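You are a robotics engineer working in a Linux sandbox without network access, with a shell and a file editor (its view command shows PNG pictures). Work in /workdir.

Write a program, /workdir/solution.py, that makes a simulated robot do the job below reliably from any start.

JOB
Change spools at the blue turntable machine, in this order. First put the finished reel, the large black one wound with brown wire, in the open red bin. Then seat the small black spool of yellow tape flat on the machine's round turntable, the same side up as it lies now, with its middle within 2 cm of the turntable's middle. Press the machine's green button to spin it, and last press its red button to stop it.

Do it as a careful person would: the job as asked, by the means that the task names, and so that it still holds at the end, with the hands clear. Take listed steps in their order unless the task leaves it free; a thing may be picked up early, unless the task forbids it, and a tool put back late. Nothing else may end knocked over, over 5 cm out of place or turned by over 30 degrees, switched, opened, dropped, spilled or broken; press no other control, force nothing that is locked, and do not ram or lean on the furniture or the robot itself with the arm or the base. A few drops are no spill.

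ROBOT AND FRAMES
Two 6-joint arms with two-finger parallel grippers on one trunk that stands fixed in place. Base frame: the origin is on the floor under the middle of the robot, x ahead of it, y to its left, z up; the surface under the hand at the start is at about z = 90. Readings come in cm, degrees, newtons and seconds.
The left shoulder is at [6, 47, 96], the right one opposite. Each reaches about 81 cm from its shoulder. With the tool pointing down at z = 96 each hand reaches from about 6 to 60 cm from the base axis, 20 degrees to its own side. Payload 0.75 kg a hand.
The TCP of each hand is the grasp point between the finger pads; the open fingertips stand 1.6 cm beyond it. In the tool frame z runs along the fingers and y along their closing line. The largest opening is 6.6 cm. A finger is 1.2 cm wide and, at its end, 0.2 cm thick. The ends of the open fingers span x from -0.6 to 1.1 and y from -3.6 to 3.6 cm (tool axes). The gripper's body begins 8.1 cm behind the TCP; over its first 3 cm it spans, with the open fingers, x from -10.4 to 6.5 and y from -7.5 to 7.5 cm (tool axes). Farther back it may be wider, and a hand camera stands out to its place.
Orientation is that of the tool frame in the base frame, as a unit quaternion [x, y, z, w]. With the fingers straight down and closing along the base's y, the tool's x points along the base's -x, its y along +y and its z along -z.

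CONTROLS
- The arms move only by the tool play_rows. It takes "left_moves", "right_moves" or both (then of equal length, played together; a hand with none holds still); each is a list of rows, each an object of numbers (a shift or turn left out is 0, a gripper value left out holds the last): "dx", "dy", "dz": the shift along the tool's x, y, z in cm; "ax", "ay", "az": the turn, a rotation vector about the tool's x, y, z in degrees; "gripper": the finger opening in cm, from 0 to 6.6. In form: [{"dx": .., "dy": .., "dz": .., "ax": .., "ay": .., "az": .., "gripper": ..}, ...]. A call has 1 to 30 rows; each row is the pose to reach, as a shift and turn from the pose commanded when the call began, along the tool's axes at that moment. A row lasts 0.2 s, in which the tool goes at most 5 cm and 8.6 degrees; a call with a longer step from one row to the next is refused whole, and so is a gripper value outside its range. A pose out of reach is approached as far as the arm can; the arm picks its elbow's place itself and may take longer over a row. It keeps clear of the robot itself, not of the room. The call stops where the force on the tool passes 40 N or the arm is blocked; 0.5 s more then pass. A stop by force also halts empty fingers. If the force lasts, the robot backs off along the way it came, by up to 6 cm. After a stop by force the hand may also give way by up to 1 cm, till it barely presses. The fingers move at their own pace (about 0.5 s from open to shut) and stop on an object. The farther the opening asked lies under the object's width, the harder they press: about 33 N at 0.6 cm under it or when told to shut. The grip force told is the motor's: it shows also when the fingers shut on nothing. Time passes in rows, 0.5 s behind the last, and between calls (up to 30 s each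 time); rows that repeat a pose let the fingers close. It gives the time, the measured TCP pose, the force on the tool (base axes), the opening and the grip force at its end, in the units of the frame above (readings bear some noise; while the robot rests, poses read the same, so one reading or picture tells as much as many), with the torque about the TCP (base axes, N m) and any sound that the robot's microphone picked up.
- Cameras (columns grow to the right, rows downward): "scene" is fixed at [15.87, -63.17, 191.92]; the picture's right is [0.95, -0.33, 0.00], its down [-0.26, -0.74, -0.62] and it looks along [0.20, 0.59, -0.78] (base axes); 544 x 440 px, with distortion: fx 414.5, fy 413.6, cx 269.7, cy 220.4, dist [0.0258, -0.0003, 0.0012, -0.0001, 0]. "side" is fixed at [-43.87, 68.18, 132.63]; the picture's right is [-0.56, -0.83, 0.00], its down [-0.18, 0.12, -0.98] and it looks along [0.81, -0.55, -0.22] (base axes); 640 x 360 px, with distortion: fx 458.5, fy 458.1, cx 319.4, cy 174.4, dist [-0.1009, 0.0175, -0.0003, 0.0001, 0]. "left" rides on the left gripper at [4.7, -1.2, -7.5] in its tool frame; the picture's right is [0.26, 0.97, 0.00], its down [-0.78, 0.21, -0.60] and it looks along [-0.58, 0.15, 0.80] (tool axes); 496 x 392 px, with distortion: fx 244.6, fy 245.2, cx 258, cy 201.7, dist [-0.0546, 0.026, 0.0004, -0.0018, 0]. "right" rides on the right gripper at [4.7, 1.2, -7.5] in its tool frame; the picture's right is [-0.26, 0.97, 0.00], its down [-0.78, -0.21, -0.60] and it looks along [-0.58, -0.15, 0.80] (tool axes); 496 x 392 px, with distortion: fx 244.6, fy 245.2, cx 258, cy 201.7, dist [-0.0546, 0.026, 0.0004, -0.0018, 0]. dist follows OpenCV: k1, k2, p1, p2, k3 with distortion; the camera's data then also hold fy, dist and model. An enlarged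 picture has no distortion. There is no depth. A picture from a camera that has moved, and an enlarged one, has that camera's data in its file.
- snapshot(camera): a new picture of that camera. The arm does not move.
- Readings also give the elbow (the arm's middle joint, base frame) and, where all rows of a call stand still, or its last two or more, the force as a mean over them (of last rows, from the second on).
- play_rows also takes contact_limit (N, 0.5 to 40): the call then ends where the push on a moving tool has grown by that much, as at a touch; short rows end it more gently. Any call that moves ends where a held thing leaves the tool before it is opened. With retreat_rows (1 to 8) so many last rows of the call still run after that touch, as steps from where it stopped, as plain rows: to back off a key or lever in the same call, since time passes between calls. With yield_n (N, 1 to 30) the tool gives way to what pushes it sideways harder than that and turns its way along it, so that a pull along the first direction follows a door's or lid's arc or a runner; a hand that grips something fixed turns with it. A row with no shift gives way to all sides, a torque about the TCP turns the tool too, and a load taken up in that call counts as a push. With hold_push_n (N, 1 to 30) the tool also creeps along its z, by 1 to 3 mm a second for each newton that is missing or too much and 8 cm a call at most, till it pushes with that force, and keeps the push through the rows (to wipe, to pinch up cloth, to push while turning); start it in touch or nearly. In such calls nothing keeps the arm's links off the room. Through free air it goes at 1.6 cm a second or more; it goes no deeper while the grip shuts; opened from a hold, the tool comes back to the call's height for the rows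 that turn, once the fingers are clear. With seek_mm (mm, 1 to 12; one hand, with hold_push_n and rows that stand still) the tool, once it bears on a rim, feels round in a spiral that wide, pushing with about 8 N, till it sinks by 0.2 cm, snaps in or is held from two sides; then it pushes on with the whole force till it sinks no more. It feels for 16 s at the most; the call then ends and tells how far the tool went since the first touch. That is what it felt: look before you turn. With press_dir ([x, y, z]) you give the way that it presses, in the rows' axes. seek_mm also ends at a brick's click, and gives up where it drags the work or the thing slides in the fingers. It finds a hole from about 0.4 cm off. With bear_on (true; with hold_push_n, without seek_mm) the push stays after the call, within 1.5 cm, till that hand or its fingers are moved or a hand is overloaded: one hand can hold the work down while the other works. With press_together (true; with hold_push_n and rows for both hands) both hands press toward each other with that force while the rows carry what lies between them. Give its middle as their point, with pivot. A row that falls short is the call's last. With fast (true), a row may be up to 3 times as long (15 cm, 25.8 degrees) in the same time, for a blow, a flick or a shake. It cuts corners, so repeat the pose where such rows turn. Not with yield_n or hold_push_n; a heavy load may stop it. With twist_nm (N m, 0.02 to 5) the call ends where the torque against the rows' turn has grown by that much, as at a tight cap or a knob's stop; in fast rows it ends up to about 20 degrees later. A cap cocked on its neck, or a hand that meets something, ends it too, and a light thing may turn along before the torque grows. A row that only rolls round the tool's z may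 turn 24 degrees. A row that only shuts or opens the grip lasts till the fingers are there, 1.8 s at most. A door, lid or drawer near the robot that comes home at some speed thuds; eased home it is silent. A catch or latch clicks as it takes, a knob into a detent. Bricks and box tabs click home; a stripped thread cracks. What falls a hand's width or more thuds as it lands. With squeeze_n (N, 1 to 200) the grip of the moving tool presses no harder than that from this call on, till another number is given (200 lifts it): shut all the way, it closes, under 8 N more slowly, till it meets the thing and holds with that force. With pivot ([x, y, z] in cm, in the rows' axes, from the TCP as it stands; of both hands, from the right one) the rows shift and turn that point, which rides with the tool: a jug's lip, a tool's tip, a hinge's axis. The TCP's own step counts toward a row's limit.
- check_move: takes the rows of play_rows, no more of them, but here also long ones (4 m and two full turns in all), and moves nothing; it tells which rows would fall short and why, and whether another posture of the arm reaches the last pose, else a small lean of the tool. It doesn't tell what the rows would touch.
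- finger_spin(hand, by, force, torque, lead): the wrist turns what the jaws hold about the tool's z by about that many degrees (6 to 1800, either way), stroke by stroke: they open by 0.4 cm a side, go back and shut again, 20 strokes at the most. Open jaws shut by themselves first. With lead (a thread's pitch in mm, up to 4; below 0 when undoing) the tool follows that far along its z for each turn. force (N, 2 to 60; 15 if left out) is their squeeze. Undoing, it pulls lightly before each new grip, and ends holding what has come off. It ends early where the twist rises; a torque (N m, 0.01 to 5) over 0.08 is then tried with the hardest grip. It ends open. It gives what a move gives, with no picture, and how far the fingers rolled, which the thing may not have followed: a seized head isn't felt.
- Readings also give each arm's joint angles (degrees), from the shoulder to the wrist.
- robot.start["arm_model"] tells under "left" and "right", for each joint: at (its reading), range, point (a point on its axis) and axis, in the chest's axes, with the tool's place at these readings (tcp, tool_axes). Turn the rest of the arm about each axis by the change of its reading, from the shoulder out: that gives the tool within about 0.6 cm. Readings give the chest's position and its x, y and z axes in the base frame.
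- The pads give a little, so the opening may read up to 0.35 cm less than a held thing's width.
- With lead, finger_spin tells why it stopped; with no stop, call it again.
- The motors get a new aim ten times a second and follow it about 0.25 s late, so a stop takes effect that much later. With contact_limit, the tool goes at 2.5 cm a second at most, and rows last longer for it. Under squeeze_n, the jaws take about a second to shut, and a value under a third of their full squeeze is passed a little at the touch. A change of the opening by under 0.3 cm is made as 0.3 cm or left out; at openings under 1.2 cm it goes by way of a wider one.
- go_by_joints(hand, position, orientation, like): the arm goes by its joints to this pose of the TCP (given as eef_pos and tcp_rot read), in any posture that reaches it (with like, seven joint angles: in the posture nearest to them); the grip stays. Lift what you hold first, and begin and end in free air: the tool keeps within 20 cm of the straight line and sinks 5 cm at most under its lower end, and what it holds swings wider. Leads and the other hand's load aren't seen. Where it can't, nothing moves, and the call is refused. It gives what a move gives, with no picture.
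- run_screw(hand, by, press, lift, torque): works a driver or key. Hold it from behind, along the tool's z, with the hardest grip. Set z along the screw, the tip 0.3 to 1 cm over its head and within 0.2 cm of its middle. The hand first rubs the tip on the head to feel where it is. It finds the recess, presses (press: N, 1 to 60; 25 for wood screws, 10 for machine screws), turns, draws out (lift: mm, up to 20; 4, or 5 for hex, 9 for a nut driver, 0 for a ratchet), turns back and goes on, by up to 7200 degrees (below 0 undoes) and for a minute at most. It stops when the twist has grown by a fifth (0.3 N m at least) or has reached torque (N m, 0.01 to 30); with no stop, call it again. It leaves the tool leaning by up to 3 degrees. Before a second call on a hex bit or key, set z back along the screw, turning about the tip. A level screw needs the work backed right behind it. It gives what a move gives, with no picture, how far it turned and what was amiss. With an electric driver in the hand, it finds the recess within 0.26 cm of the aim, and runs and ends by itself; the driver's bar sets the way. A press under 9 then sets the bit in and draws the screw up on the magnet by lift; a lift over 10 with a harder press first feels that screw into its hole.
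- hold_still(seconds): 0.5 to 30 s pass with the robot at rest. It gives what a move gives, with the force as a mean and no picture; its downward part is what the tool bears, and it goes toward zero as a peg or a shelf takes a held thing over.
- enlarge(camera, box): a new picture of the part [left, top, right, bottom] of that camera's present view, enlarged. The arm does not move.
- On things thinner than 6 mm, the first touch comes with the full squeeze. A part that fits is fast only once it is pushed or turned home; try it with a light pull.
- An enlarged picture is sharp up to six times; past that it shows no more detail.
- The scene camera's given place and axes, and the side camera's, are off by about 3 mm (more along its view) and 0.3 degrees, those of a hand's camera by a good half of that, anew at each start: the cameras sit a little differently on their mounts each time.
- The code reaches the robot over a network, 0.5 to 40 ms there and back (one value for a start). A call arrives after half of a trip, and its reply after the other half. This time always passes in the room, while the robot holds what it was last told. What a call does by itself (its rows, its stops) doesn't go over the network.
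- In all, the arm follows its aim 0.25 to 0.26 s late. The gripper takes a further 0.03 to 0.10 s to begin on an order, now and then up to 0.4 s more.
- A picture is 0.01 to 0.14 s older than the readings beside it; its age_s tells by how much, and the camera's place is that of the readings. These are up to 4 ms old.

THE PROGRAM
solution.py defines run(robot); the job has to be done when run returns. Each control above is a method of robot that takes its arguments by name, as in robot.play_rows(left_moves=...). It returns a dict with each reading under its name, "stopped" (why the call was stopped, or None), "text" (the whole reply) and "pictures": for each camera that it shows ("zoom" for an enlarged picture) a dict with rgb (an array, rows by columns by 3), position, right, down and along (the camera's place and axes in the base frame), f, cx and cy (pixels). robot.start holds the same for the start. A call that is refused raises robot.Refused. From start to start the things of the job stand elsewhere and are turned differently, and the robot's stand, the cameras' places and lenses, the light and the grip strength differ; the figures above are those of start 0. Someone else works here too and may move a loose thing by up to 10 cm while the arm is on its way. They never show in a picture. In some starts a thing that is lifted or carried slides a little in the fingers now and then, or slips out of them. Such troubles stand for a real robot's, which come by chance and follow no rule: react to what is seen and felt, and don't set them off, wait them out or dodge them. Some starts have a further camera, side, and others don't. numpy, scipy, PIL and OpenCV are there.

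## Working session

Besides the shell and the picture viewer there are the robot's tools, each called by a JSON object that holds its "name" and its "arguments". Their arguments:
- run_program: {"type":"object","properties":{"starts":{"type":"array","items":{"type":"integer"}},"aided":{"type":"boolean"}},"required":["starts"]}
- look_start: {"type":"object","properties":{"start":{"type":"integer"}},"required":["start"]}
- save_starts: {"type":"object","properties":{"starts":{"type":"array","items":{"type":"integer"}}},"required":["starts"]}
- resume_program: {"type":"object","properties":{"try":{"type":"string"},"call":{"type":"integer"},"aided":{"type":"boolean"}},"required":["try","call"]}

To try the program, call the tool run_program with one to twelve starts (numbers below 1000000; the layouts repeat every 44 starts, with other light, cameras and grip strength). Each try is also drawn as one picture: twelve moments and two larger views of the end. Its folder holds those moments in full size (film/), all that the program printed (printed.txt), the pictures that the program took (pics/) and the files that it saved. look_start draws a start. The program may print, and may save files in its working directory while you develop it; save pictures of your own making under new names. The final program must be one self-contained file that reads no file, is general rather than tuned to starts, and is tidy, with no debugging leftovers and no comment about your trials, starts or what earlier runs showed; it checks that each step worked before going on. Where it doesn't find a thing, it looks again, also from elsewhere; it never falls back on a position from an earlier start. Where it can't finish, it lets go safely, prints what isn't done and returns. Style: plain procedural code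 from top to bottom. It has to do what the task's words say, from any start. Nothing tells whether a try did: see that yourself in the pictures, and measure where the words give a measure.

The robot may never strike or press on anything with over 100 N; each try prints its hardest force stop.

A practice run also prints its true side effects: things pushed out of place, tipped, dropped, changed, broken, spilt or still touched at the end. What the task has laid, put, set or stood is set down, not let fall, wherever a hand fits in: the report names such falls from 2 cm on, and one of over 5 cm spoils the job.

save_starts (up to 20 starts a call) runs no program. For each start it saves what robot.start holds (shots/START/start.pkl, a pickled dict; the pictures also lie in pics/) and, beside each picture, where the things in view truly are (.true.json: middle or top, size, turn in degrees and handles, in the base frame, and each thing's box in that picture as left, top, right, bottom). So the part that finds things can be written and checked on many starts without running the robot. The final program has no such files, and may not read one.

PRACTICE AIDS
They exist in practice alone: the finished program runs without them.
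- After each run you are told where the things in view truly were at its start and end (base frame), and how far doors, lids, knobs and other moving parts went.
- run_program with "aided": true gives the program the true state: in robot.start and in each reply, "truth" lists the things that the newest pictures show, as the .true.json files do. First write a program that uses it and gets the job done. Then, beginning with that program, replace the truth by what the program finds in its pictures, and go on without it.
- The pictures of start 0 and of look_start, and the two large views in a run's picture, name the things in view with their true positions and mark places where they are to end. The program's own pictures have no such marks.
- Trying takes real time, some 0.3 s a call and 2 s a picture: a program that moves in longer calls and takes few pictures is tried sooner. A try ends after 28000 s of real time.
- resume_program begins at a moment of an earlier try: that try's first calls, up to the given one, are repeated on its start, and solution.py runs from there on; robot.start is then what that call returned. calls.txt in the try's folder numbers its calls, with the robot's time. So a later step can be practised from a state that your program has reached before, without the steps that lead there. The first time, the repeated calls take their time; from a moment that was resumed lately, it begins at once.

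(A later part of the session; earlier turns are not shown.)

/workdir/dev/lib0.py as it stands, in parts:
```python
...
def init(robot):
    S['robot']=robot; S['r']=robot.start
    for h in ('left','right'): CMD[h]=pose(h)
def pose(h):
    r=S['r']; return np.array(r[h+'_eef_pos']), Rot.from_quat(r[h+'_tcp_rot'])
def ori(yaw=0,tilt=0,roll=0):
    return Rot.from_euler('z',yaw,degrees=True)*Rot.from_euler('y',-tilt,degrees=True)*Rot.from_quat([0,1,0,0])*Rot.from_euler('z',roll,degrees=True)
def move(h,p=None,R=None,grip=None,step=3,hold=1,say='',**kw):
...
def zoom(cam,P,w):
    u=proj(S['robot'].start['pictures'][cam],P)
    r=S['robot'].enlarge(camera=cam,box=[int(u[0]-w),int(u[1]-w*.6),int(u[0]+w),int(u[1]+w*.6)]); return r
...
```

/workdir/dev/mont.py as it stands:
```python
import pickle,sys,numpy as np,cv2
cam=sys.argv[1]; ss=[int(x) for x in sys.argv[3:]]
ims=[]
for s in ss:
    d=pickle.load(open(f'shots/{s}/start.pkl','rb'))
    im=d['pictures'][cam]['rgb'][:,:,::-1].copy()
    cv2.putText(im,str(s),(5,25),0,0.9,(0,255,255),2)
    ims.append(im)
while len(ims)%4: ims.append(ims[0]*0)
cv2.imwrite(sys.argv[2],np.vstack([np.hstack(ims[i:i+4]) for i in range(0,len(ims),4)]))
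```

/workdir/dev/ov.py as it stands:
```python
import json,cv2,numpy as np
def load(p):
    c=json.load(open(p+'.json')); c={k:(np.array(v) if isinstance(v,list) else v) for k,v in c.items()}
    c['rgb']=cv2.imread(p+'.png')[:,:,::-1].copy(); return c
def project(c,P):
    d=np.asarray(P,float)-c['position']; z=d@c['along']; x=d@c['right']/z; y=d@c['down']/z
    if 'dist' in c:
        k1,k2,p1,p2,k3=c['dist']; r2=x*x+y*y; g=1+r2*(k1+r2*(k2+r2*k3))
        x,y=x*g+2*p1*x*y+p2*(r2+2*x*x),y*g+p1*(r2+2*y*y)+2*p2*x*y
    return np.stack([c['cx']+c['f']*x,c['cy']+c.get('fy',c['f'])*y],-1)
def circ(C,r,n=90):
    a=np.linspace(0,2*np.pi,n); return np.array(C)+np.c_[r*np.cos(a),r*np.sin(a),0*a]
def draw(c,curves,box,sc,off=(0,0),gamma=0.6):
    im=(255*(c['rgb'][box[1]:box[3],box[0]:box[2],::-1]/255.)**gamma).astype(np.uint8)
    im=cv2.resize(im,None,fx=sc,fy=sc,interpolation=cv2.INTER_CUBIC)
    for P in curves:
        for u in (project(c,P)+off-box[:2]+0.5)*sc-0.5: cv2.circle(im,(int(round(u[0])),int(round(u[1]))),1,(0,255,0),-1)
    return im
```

View /workdir/v/a.png

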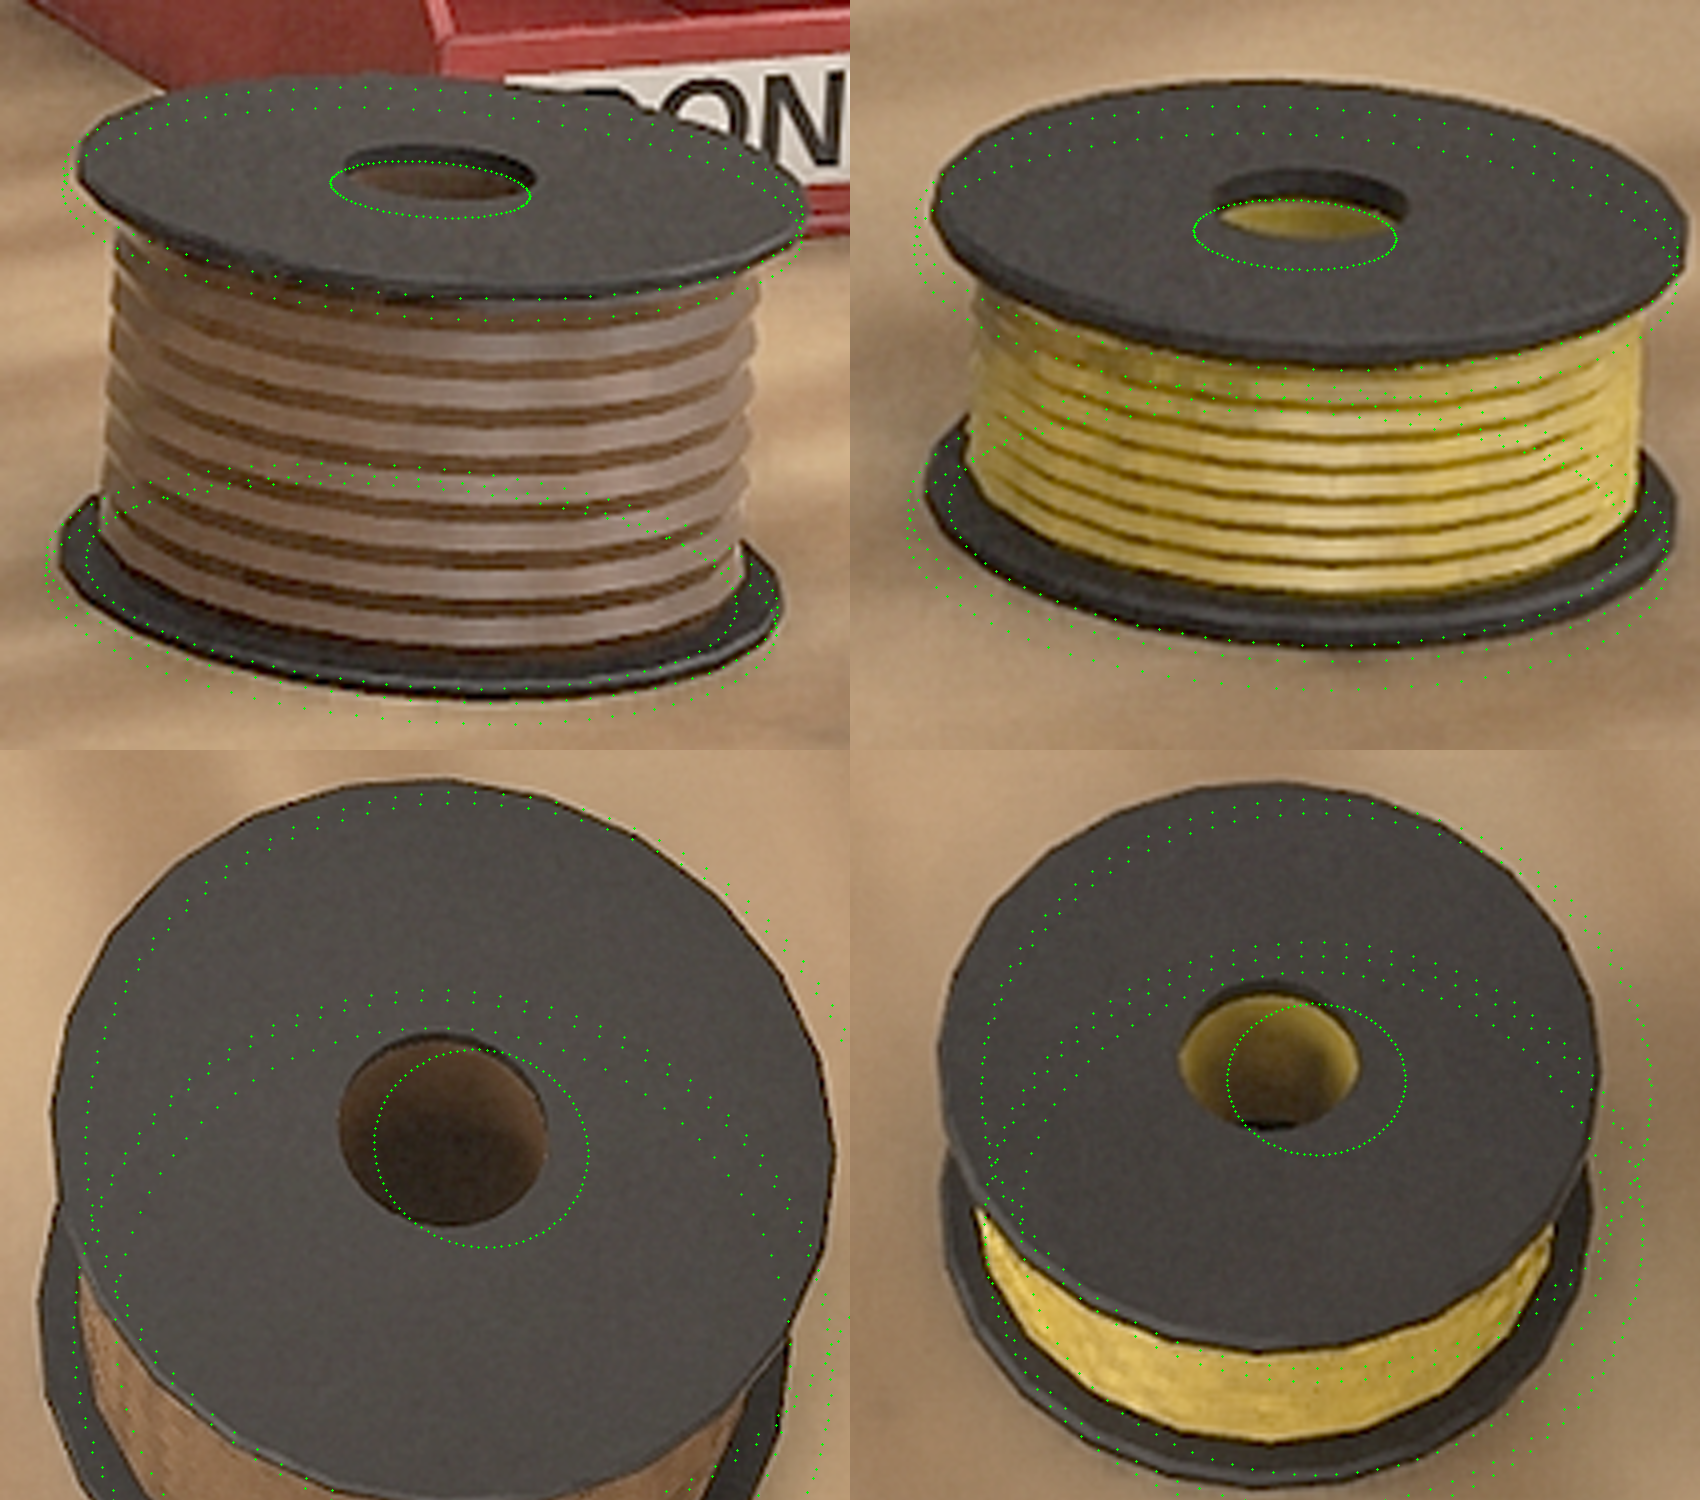

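```bash
cd /workdir; cat > dev/e3.py <<'E'
def run(robot):
    init(robot); h='left'
    move(h,[45,35,110],ori(-10,25))
    move(h,[50,35,108],ori(-10,25))
    for g in [6.6,4.5,2.5,0]:
        r=move(h,grip=g,hold=4); robot.snapshot(camera=h); robot.enlarge(camera=h,box=[140,80,380,270])
    h='right'
    c=robot.start['pictures']['side']; P=np.array([20,-5,118.]); d=P-c['position']; az=np.degrees(np.arctan2(d[1],d[0])); print(az)
    move(h,[30,-20,116],ori(0))
    for yaw,g in [(az,6.6),(az,0),(az+90,0)]:
        move(h,P,ori(yaw),grip=g,hold=4); zoom('side',pose(h)[0]+[0,0,3],56); zoom('side',pose(h)[0]+[0,0,10],130)
    pickle.dump(LOG,open('log.pkl','wb'))
E
cat dev/lib0.py dev/e3.py > solution.py
```

```text
(no output)
```

{"name": "run_program", "arguments": {"starts": [0], "aided": true}}

```text
start 0: the program ran to its end; ended at 18 s after 24 calls; force stops 3, the hardest at 40 N; side effects: none; picture: runs/006_start0/film.png
truly, at the start (base frame, cm): welding wire reel middle [38.9, -23.1, 93.0], turned -127.0 degrees; finished parts bin middle [55.1, -42.0, 93.7], turned -110.0 degrees; label tape middle [37.6, -4.4, 91.4], turned -126.0 degrees; wheel balancer table top top [60.0, 35.0, 101.7], turned -90.0 degrees; wheel balancer start button middle [31.2, 21.4, 95.0], slid to -0.0 (shut 0.0, open 0.4); wheel balancer stop button middle [31.2, 16.6, 95.0], slid to -0.0 (shut 0.0, open 0.4); wheel balancer table middle [60.0, 35.0, 101.1], turned to 0.0 degrees (shut 0.0, open 360.0); aero bench drawer middle [43.3, -30.0, 77.3], slid to 0.0 (shut 0.0, open 35.1)
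truly, at the end (base frame, cm): welding wire reel middle [38.9, -23.1, 93.0], turned -127.0 degrees; finished parts bin middle [55.1, -42.0, 93.7], turned -110.0 degrees; label tape middle [37.6, -4.4, 91.4], turned -126.0 degrees; wheel balancer table top top [60.0, 35.0, 101.7], turned -90.0 degrees; wheel balancer start button middle [31.2, 21.4, 95.0], slid to -0.0 (shut 0.0, open 0.4); wheel balancer stop button middle [31.2, 16.6, 95.0], slid to -0.0 (shut 0.0, open 0.4); wheel balancer table middle [60.0, 35.0, 101.1], turned to 0.0 degrees (shut 0.0, open 360.0)
truly, parts that move: wheel balancer start button slides from 0 (shut) to 4 (open) mm: -0 at the start, -0 to -0 on the way, -0 at the end; wheel balancer stop button slides from 0 (shut) to 4 (open) mm: -0 at the start, -0 to -0 on the way, -0 at the end; wheel balancer table turns from 0 (shut) to 360 (open) degrees: 0 at the start, 0 to 0 on the way, 0 at the end; aero bench drawer slides from 0 (shut) to 351 (open) mm: 0 at the start, 0 to 0 on the way, 0 at the end
 left cmd [ 45.  35. 110.] at [ 45.24  34.77 109.35] e [ 0.24 -0.23 -0.65] [-0.3  1.2 -0.1] F [12.8, -6.1, 6.9] w 6.6 0.1 
 left cmd [ 50.  35. 108.] at [ 49.75  34.99 107.74] e [-0.25 -0.01 -0.26] [-0.4  0.7  0. ] F [-13.9, 3.7, -6.1] w 6.6 0.1 
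 left cmd [ 50.  35. 108.] at [ 49.79  34.99 107.77] e [-0.21 -0.01 -0.23] [-0.4  0.6  0. ] F [-11.7, 2.3, -5.3] w 6.6 0.0 
 left cmd [ 50.  35. 108.] at [ 49.96  34.95 107.86] e [-0.04 -0.05 -0.14] [-0.6  0.2 -0. ] F [-13.5, 3.8, -8.9] w 4.51 0.1 
 left cmd [ 50.  35. 108.] at [ 49.97  34.96 107.85] e [-0.03 -0.04 -0.15] [-0.7  0.3 -0. ] F [-1.6, -1.2, 1.1] w 2.51 0.0 
 left cmd [ 50.  35. 108.] at [ 49.98  34.96 107.84] e [-0.02 -0.04 -0.16] [-0.7  0.3 -0. ] F [-2.3, 0.0, 0.6] w 0.0 25.9 
-48.88621266467754
 right cmd [ 30. -20. 116.] at [ 29.79 -20.07 115.93] e [-0.21 -0.07 -0.07] [-0.3  0.   0. ] F [-9.5, -13.8, -14.8] w 6.6 0.0 
 right cmd [ 20.  -5. 118.] at [ 21.31  -5.68 117.26] e [ 1.31 -0.68 -0.74] [ 1.1 -1.   4.3] F [4.1, 14.0, 10.8] w 6.6 0.0 stopped in row 8 (right hand): the force on the tool passed its limit at 40 N (the readings are from after the stop); the commanded pose is now the measured one
   TEXT ['stops so far: 1, the hardest at 40 N', 'stopped in row 8 (right hand): the force on the tool passed its limit at 40 N (the readings are from after the stop); the commanded pose is now the measured one']
 right cmd [ 20.  -5. 118.] at [ 20.87  -5.2  118.32] e [ 0.87 -0.2   0.32] [ 4.  -1.8  2.3] F [-9.3, -24.2, -26.4] w 0.99 0.1 stopped in row 2 (right hand): the force on the tool passed its limit at 40 N (the readings are from after the stop); the commanded pose is now the measured one
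   TEXT ['stops so far: 2, the hardest at 40 N', 'stopped in row 2 (right hand): the force on the tool passed its limit at 40 N (the readings are from after the stop); the commanded pose is now the measured one']
 right cmd [ 20.  -5. 118.] at [ 20.94  -4.9  118.46] e [0.94 0.1  0.46] [  5.3   1.6 -70.9] F [-3.5, -10.0, -11.0] w 0.0 0.0 stopped in row 5 (right hand): the force on the tool passed its limit at 40 N (the readings are from after the stop); the commanded pose is now the measured one
   TEXT ['stops so far: 3, the hardest at 40 N', 'stopped in row 5 (right hand): the force on the tool passed its limit at 40 N (the readings are from after the stop); the commanded pose is now the measured one']
```

```bash
cd /workdir; R=$(ls -d runs/* | tail -1); ls $R/pics/*.png; python3 - <<E
import cv2,glob,numpy as np
fs=sorted(glob.glob('$R/pics/*zoom.png'))[-6:]
ims=[(255*(cv2.imread(f)/255.)**0.55).astype(np.uint8) for f in fs]
cv2.imwrite('v/a.png',np.vstack([np.hstack(ims[0::2]),np.hstack(ims[1::2])]))
E
```

```text
runs/006_start0/pics/000_left.png
runs/006_start0/pics/000_right.png
runs/006_start0/pics/000_scene.png
runs/006_start0/pics/000_side.png
runs/006_start0/pics/005_left.png
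runs/006_start0/pics/006_zoom.png
runs/006_start0/pics/008_left.png
runs/006_start0/pics/009_zoom.png
runs/006_start0/pics/011_left.png
runs/006_start0/pics/012_zoom.png
runs/006_start0/pics/015_left.png
runs/006_start0/pics/016_zoom.png
runs/006_start0/pics/019_zoom.png
runs/006_start0/pics/020_zoom.png
runs/006_start0/pics/023_zoom.png
runs/006_start0/pics/024_zoom.png
runs/006_start0/pics/026_zoom.png
runs/006_start0/pics/027_zoom.png
```

View /workdir/v/a.png

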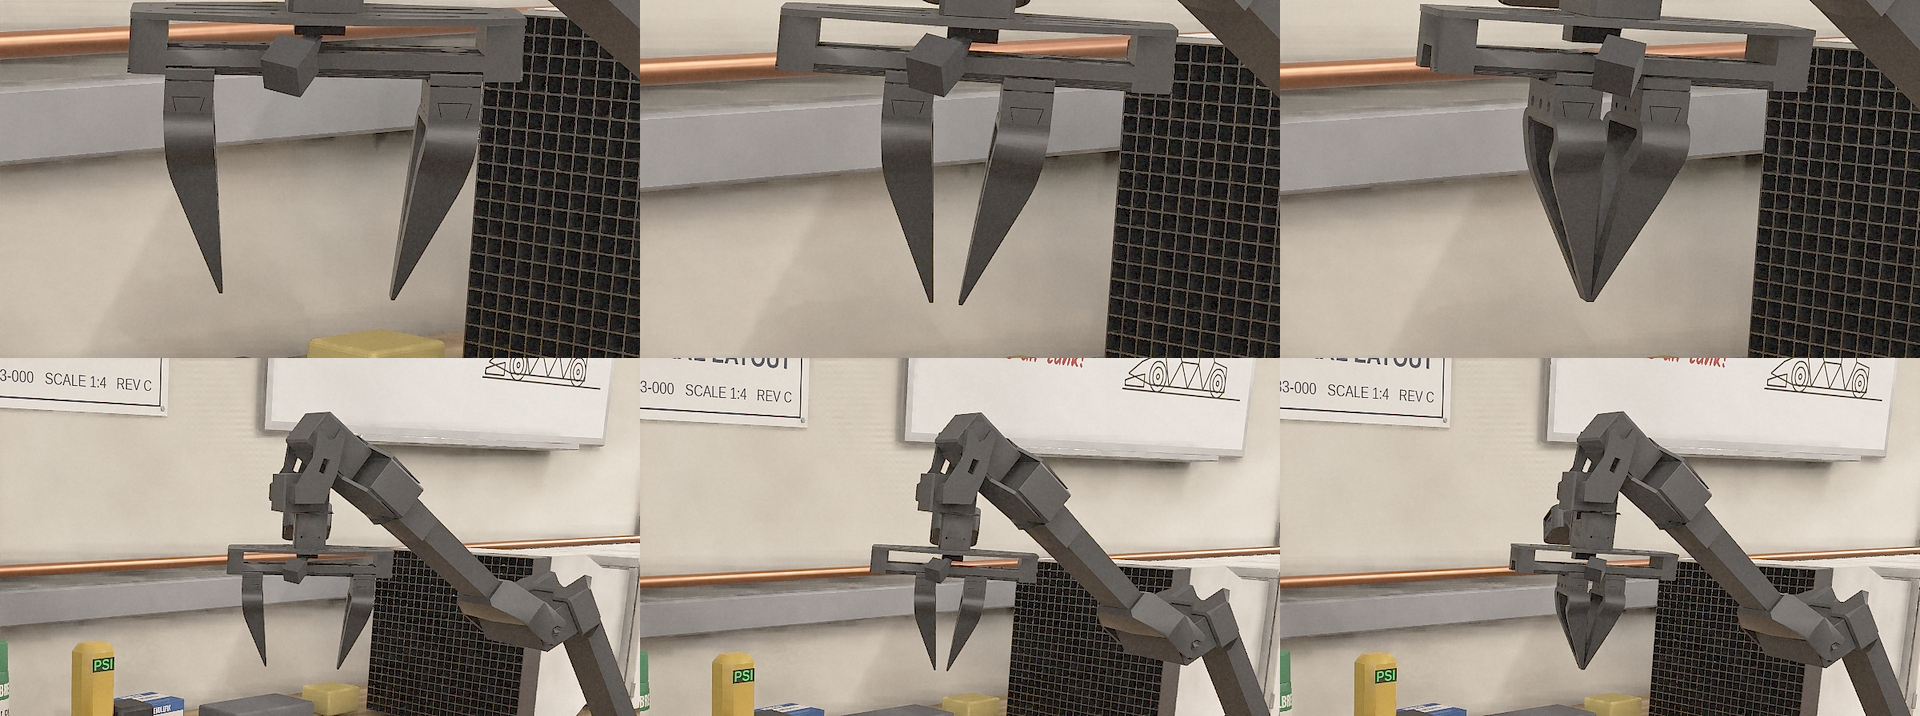

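```bash
cd /workdir; cat > dev/m2.py <<'E'
import sys,pickle; sys.path.insert(0,'dev')
from ov import *
from scipy.spatial.transform import Rotation as Rot
L=pickle.load(open('runs/006_start0/log.pkl','rb'))
F=np.array([[x,y,z] for z,xs,ys in [(1.6,(-.6,.6),(0,.2)),(-2.7,(-1.6,2.4),(.4,2.1)),(-4.2,(-2,3.0),(.55,2.6)),(-5.2,(-1.8,2.6),(.6,2.6)),(-6.5,(-1.5,1.6),(.7,2.6))] for x in xs for y in ys])
out=[]
for k,n in [(2,'005_left'),(3,'008_left'),(4,'011_left'),(5,'015_left')]:
    r=L[k]['r']; c=load('runs/006_start0/pics/'+n); R=Rot.from_quat(r['left_tcp_rot']); p=np.array(r['left_eef_pos']); w=r['left_gripper_width']
    print(R.inv().apply(c['position']-p),R.inv().apply(c['along']),R.inv().apply(c['right']))
    cur=[]
    for s in (1,-1):
        V=(F+[0,w/2,0])*[1,s,1]
        for j in range(4):
            for i in range(4): cur.append(p+R.apply(np.linspace(V[4*i+j],V[4*i+4+j],25)))
    out.append(draw(c,cur,np.array([0,0,496,392]),2,gamma=.5))
cv2.imwrite('v/a.png',np.vstack([np.hstack(out[:2]),np.hstack(out[2:])]))
E
python3 dev/m2.py
```

```text
[ 4.79093897 -1.16989842 -7.42357337] [-0.57799194  0.1525964   0.80166374] [0.25702136 0.96642469 0.00133237]
[ 4.81104389 -1.18067584 -7.45082957] [-0.57845345  0.15195588  0.8014743 ] [0.25706071 0.96636061 0.00224898]
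[ 4.8103004  -1.19311248 -7.44932834] [-0.5782717   0.15285883  0.80144858] [0.25683706 0.96640087 0.00101022]
[ 4.8103004  -1.19311248 -7.44932834] [-0.57821437  0.15295856  0.80153084] [0.25692649 0.96638345 0.00096901]
```

View /workdir/v/a.png

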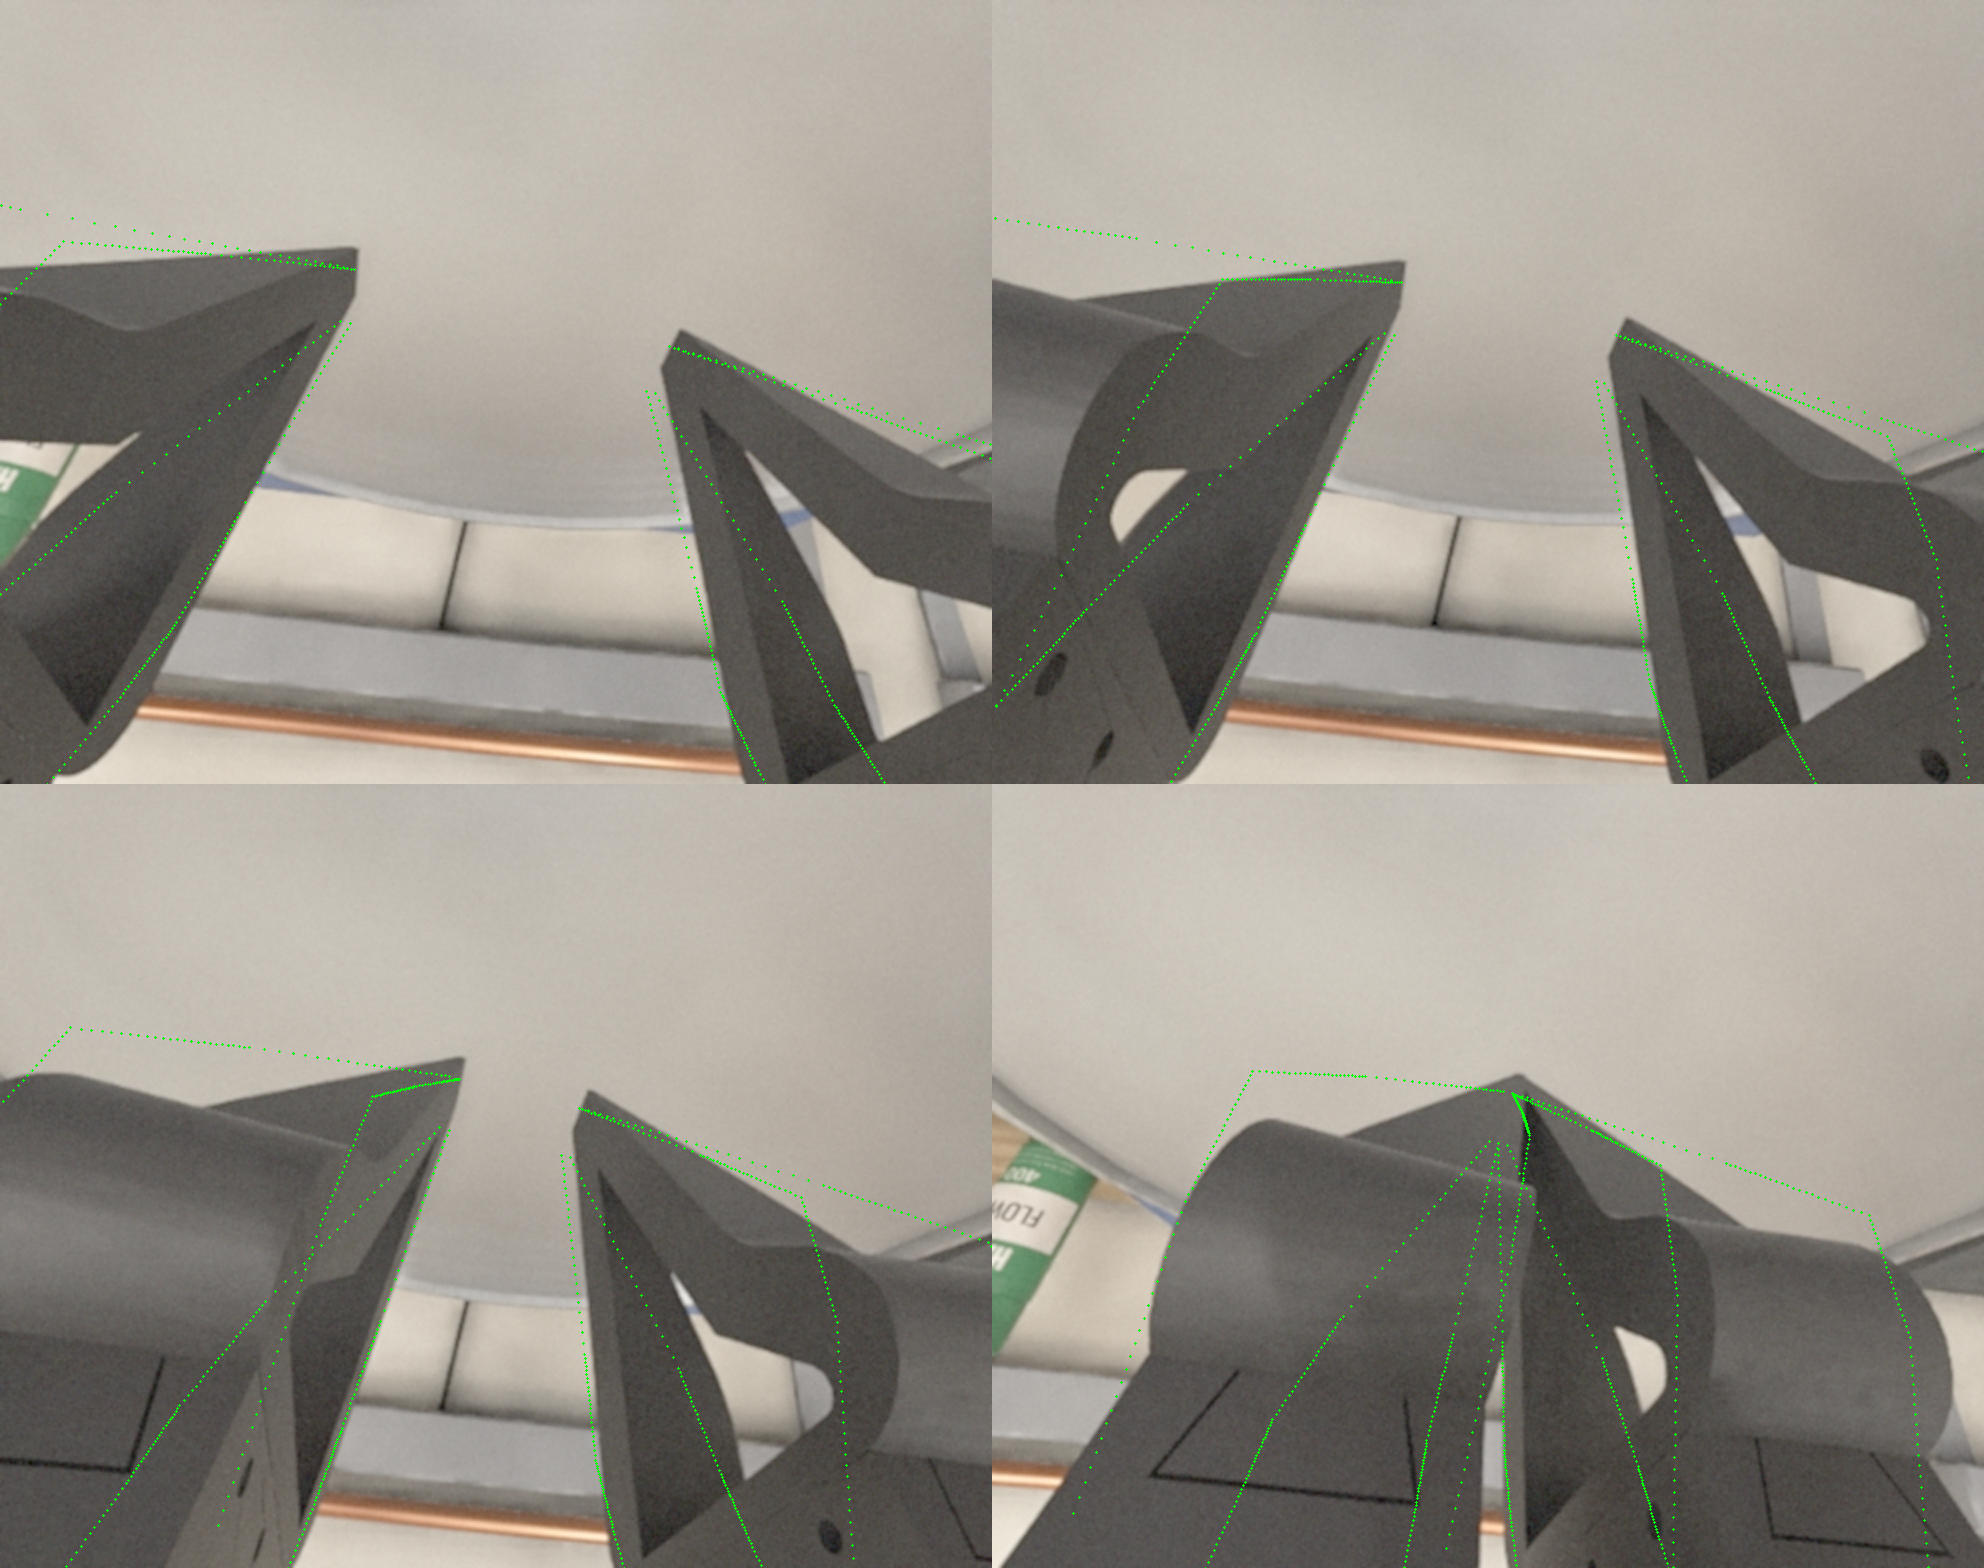

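```bash
cd /workdir; cat > dev/m3.py <<'E'
import sys,pickle; sys.path.insert(0,'dev')
from ov import *
def box(c,x0,x1,y0,y1,z0,z1):
    V=np.array([[x,y,z] for x in(x0,x1) for y in (y0,y1) for z in (z0,z1)])+c
    return [np.linspace(V[i],V[j],40) for i in range(8) for j in range(i) if bin(i^j).count('1')==1]
out=[]
for s,cam,C,bx,sc in [(12,'scene',(60,35),(0,205,340,440),2.8),(2,'scene',(60,35),(200,60,540,295),2.8),(0,'side',(60,35),(40,125,380,360),2.8)]:
    c=load(f'shots/{s}/pics/000_{cam}'); C=np.array([*C,0.])
    out.append(draw(c,box(C,-27.5,27.5,-25,25,91,100)+[circ(C+[0,0,102.3],20.7,150)],np.array(bx),sc,gamma=.8))
c=load('runs/003_start0/pics/007_zoom'); c2=load('runs/003_start0/pics/003_zoom')
a=np.radians(-110); R=np.array([[np.cos(a),-np.sin(a),0],[np.sin(a),np.cos(a),0],[0,0,1]])
prof=[(8.5,0),(8.5,7.5),(-5.1,7.5),(-8.5,3.4),(-8.5,0),(8.5,0)]
cur=[]
for x in(-5.25,5.25):
    for p,q in zip(prof,prof[1:]): cur.append(np.linspace([x,*p],[x,*q],25))
for p in prof: cur.append(np.linspace([-5.25,*p],[5.25,*p],25))
cur=[k@R.T+[55.1,-42,90] for k in cur]
A=draw(c,cur,np.array([225,115,415,235]),5,off=(2,-3))[:329,:476]
A=draw(c,cur,np.array([235,115,415,235]),2.6,off=(2,-3)); B=draw(c2,cur,np.array([110,100,450,335]),1.4,off=(-7,-4))
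o=np.zeros_like(out[0]); o[:A.shape[0],:A.shape[1]]=A; o[:B.shape[0],476:476+B.shape[1]]=B
c3=load('runs/003_start0/pics/005_zoom'); D=draw(c3,cur,np.array([220,0,460,109]),3,off=(2,-3)); o[330:330+D.shape[0],:D.shape[1]]=D
cv2.imwrite('v/a.png',np.vstack([np.hstack(out[:2]),np.hstack([out[2],o])]))
E
python3 dev/m3.py
```

```text
(no output)
```

View /workdir/v/a.png

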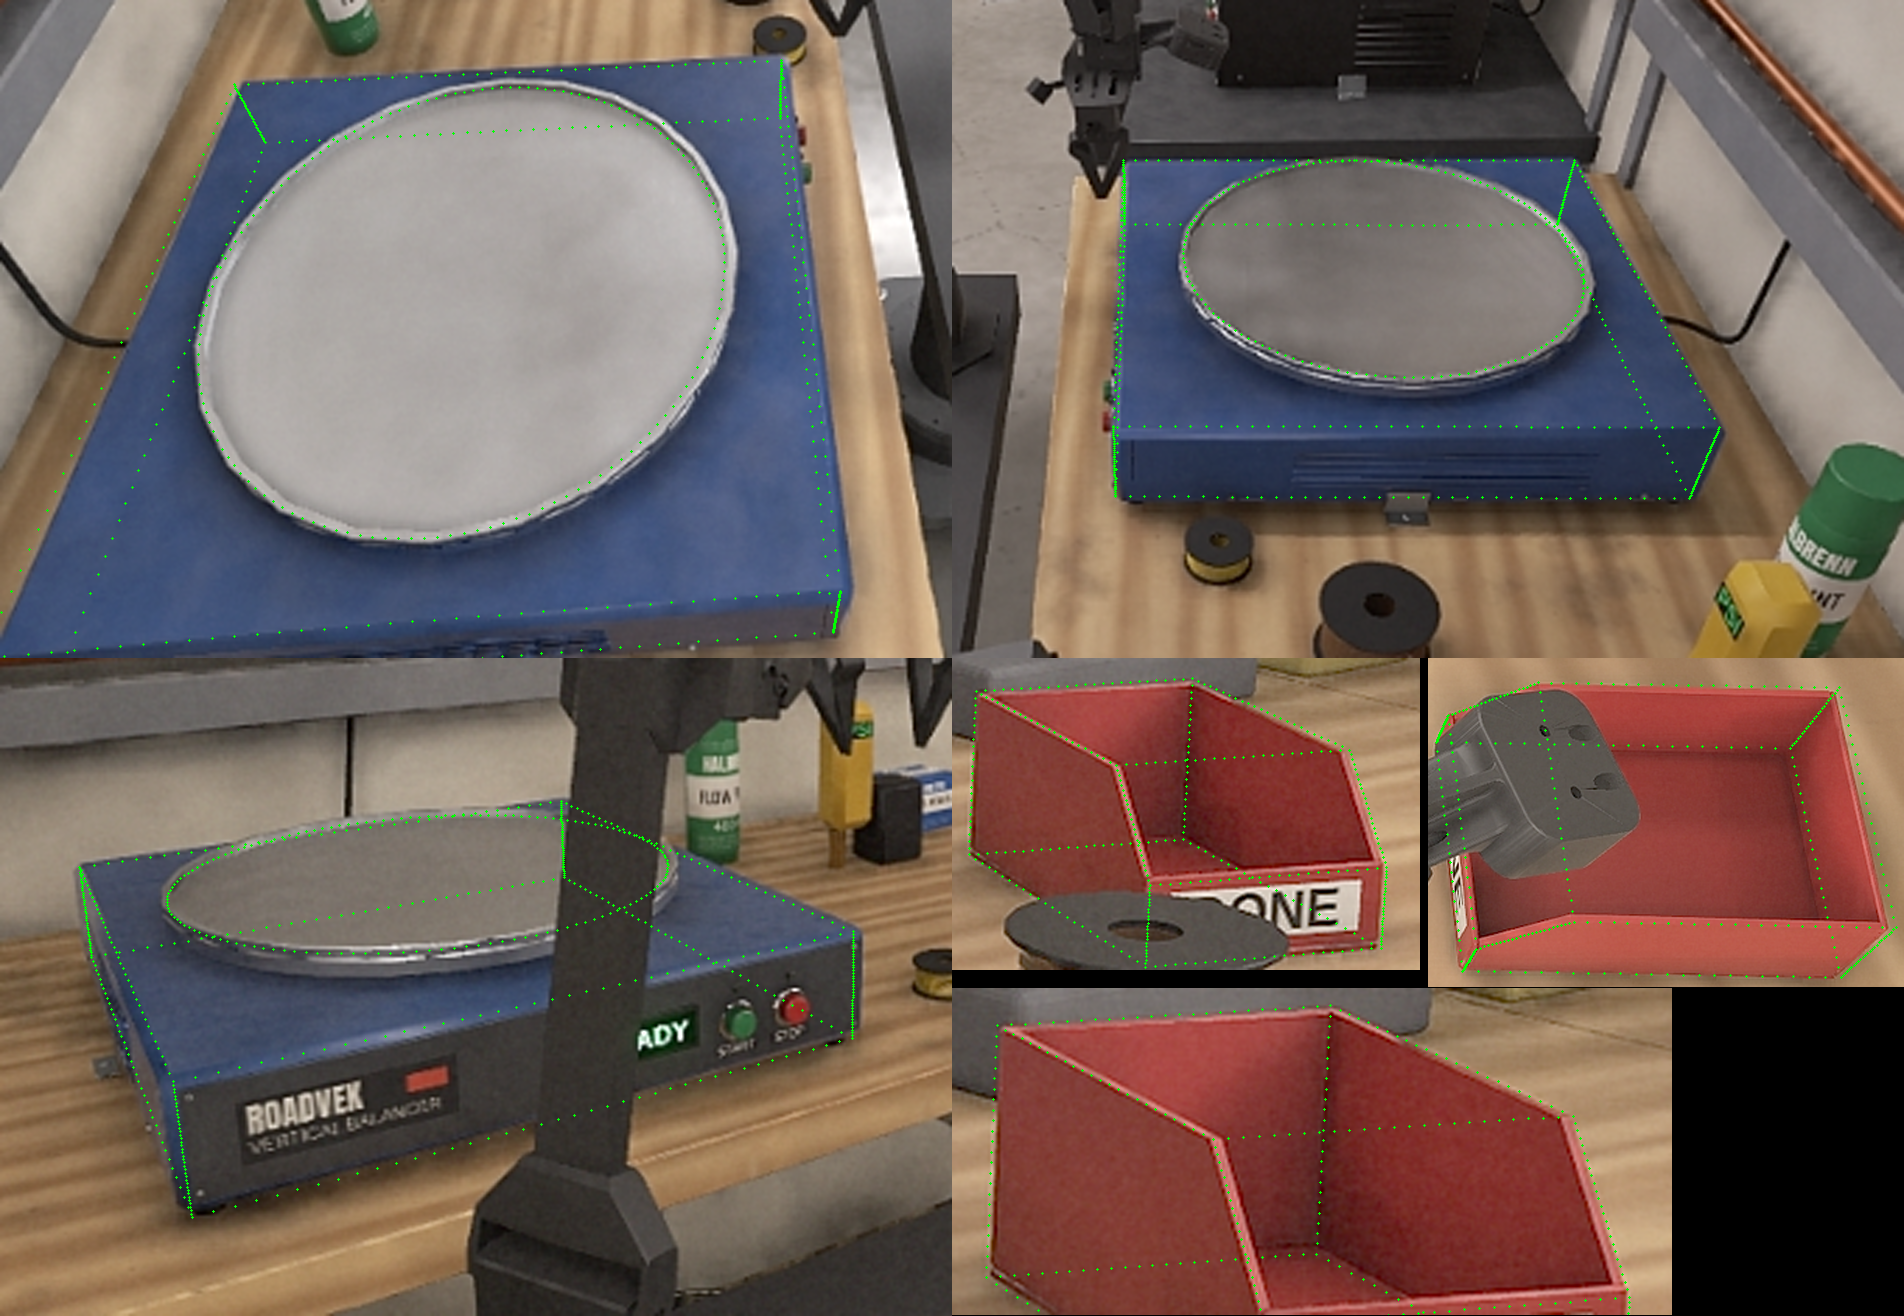

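```bash
cd /workdir; cat > dev/stats.py <<'E'
import sys,pickle,glob; sys.path.insert(0,'dev')
from ov import *
from collections import defaultdict
D=defaultdict(list)
for s in range(32):
  for cam in ['scene','left','right','side']:
    c=load(f'shots/{s}/pics/000_{cam}'); T={t['name']:t for t in json.load(open(f'shots/{s}/pics/000_{cam}.true.json'))['things']}
    im=c['rgb']; H,W=im.shape[:2]
    def box(n):
        b=T.get(n,{}).get('box')
        if b is None or b[0]<0 or b[1]<0 or b[2]>=W or b[3]>=H: return None
        return im[b[1]:b[3]+1,b[0]:b[2]+1].reshape(-1,3).astype(float)
    for n in ['welding wire reel','label tape']:
        p=box(n)
        if p is not None:
            v=2*p.max(1)-p.min(1); D[cam,n+' flange'].append(np.median(p[v<=np.percentile(v,40)],0))
            if n=='label tape':
                y=(p[:,1]-p[:,2])/(p[:,1]+p[:,2]+10); D[cam,'yellow'].append(np.median(p[y>=np.percentile(y,95)],0))
                D[cam,'wood'].append(np.median(p[p[:,2]>=np.percentile(p[:,2],88)],0))
    for n,k in [('finished parts bin',lambda p:(p[:,0]-p[:,1])/(p[:,0]+p[:,1]+10)),('wheel balancer table',lambda p:(p[:,2]-p[:,0])/(p[:,0]+p[:,2]+10)),('wheel balancer start button',lambda p:p[:,1]-p[:,0]),('wheel balancer stop button',lambda p:p[:,0]-p[:,1])]:
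        p=box(n)
        if p is not None:
            y=k(p); D[cam,n].append(np.median(p[y>=np.percentile(y,85)],0))
            if 'table' in n: D[cam,'plate'].append(np.median(p[p[:,0]>=np.percentile(p[:,0],50)],0))
for k in sorted(D,key=lambda k:k[::-1]):
    a=np.array(D[k]); o=np.argsort(a.sum(1)); print(k,len(a),a[o[0]],a[o[len(a)//2]],a[o[-1]],'r-b',np.percentile(a[:,0]-a[:,2],[0,50,100]))
E
python3 dev/stats.py; python3 dev/mont.py left v/a.png 1 2 3 4 5 6 8 10 13 16 19 23;
```

```text
('right', 'finished parts bin') 23 [65. 12. 10.] [101.  21.  17.] [128.  27.  26.] r-b [ 55.   75.5 103. ]
('scene', 'finished parts bin') 32 [52. 11. 10.] [76. 14. 13.] [125.  27.  25.] r-b [ 42.    64.25 105.  ]
('side', 'finished parts bin') 32 [64. 10.  8.] [85. 18. 16.] [146.  32.  28.] r-b [ 54.    72.75 118.  ]
('left', 'label tape flange') 15 [24. 22. 21.] [31. 30. 30.] [42. 37. 38.] r-b [-1.   3.  14.5]
('right', 'label tape flange') 2 [35. 32. 32.] [36. 35. 36.] [36. 35. 36.] r-b [0.  1.5 3. ]
('scene', 'label tape flange') 32 [22. 23. 23.] [32. 31. 30.] [40. 38. 36.] r-b [-4.  4.  8.]
('side', 'label tape flange') 29 [22. 19. 17.] [31. 29. 25.] [82. 63. 38.] r-b [-0.5 10.  44. ]
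('left', 'plate') 24 [115. 115. 115.] [145. 134. 126.] [175. 158. 152.] r-b [-9. 14. 23.]
('scene', 'plate') 25 [109. 101.  97.] [136. 132. 121.] [157. 165. 174.] r-b [-17.  12.  28.]
('side', 'plate') 25 [78. 73. 73.] [115. 111. 109.] [159. 159. 150.] r-b [-14.   9.  25.]
('left', 'welding wire reel flange') 2 [31.  29.  27.5] [40. 35. 31.] [40. 35. 31.] r-b [3.5  6.25 9.  ]
('right', 'welding wire reel flange') 3 [31. 29. 29.] [40. 40. 42.] [59. 42. 26.] r-b [-2.  2. 33.]
('scene', 'welding wire reel flange') 32 [24. 22. 21.] [32. 30. 30.] [46. 45. 45.] r-b [-4.   2.5  7. ]
('side', 'welding wire reel flange') 32 [22. 20. 19.] [34. 32. 27.] [46. 40. 35.] r-b [ 1.  7. 25.]
('left', 'wheel balancer start button') 31 [36.5 77.  43. ] [51.  96.5 61. ] [ 90. 158.  97.] r-b [-14.  -7.   5.]
('scene', 'wheel balancer start button') 22 [34.  47.5 34. ] [48. 88. 52.] [ 65. 119.  73.] r-b [-31.   -4.   10.5]
('side', 'wheel balancer start button') 23 [33. 58. 33.] [40. 94. 56.] [ 55.5 126.   75.5] r-b [-20.   -7.5   3. ]
('left', 'wheel balancer stop button') 31 [128.  34.  27.] [156.  56.  46.] [228.   70.   58.5] r-b [ 97.  119.  169.5]
('right', 'wheel balancer stop button') 1 [198.  64.  53.] [198.  64.  53.] [198.  64.  53.] r-b [145. 145. 145.]
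('scene', 'wheel balancer stop button') 24 [83.  33.5 24.5] [139.  42.  35.] [135.  71.  58.] r-b [ 35.    82.25 115.  ]
('side', 'wheel balancer stop button') 23 [82.  34.  22.5] [140.5  31.   28. ] [173.  47.  41.] r-b [ 56.  94. 134.]
('left', 'wheel balancer table') 24 [42. 51. 76.] [50. 61. 83.] [ 64.  75. 116.] r-b [-52. -42. -28.]
('scene', 'wheel balancer table') 25 [36. 44. 66.] [39.  51.5 83. ] [ 57.  78. 131.] r-b [-74. -45. -30.]
('side', 'wheel balancer table') 25 [33. 39. 56.] [46. 52. 73.] [ 55.  68. 103.] r-b [-48. -27. -15.]
('left', 'wood') 15 [ 43.  60. 104.] [156.5 115.   74.5] [180. 137.  99.] r-b [-67.  67.  93.]
('right', 'wood') 2 [149. 118.  79.] [176.  140.5 104. ] [176.  140.5 104. ] r-b [70. 71. 72.]
('scene', 'wood') 32 [ 46.  63. 104.] [145. 111.  74.] [173. 140. 100.] r-b [-58.  64.  75.]
('side', 'wood') 29 [57.5 47.  36. ] [134. 106.  81.] [194.  175.5 146. ] r-b [-25.  59.  88.]
('left', 'yellow') 15 [33.5 22.   0. ] [60. 45. 11.] [167. 127.  80.] r-b [29. 49. 87.]
('right', 'yellow') 2 [34.5 21.   0. ] [64. 50. 13.] [64. 50. 13.] r-b [34.5  42.75 51.  ]
('scene', 'yellow') 32 [27. 18.  0.] [49. 31.  1.] [112.  90.  61.] r-b [26.  44.5 59. ]
('side', 'yellow') 29 [33.5 16.   0. ] [40. 29. 15.] [113.  80.  33.] r-b [24. 43. 80.]
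```

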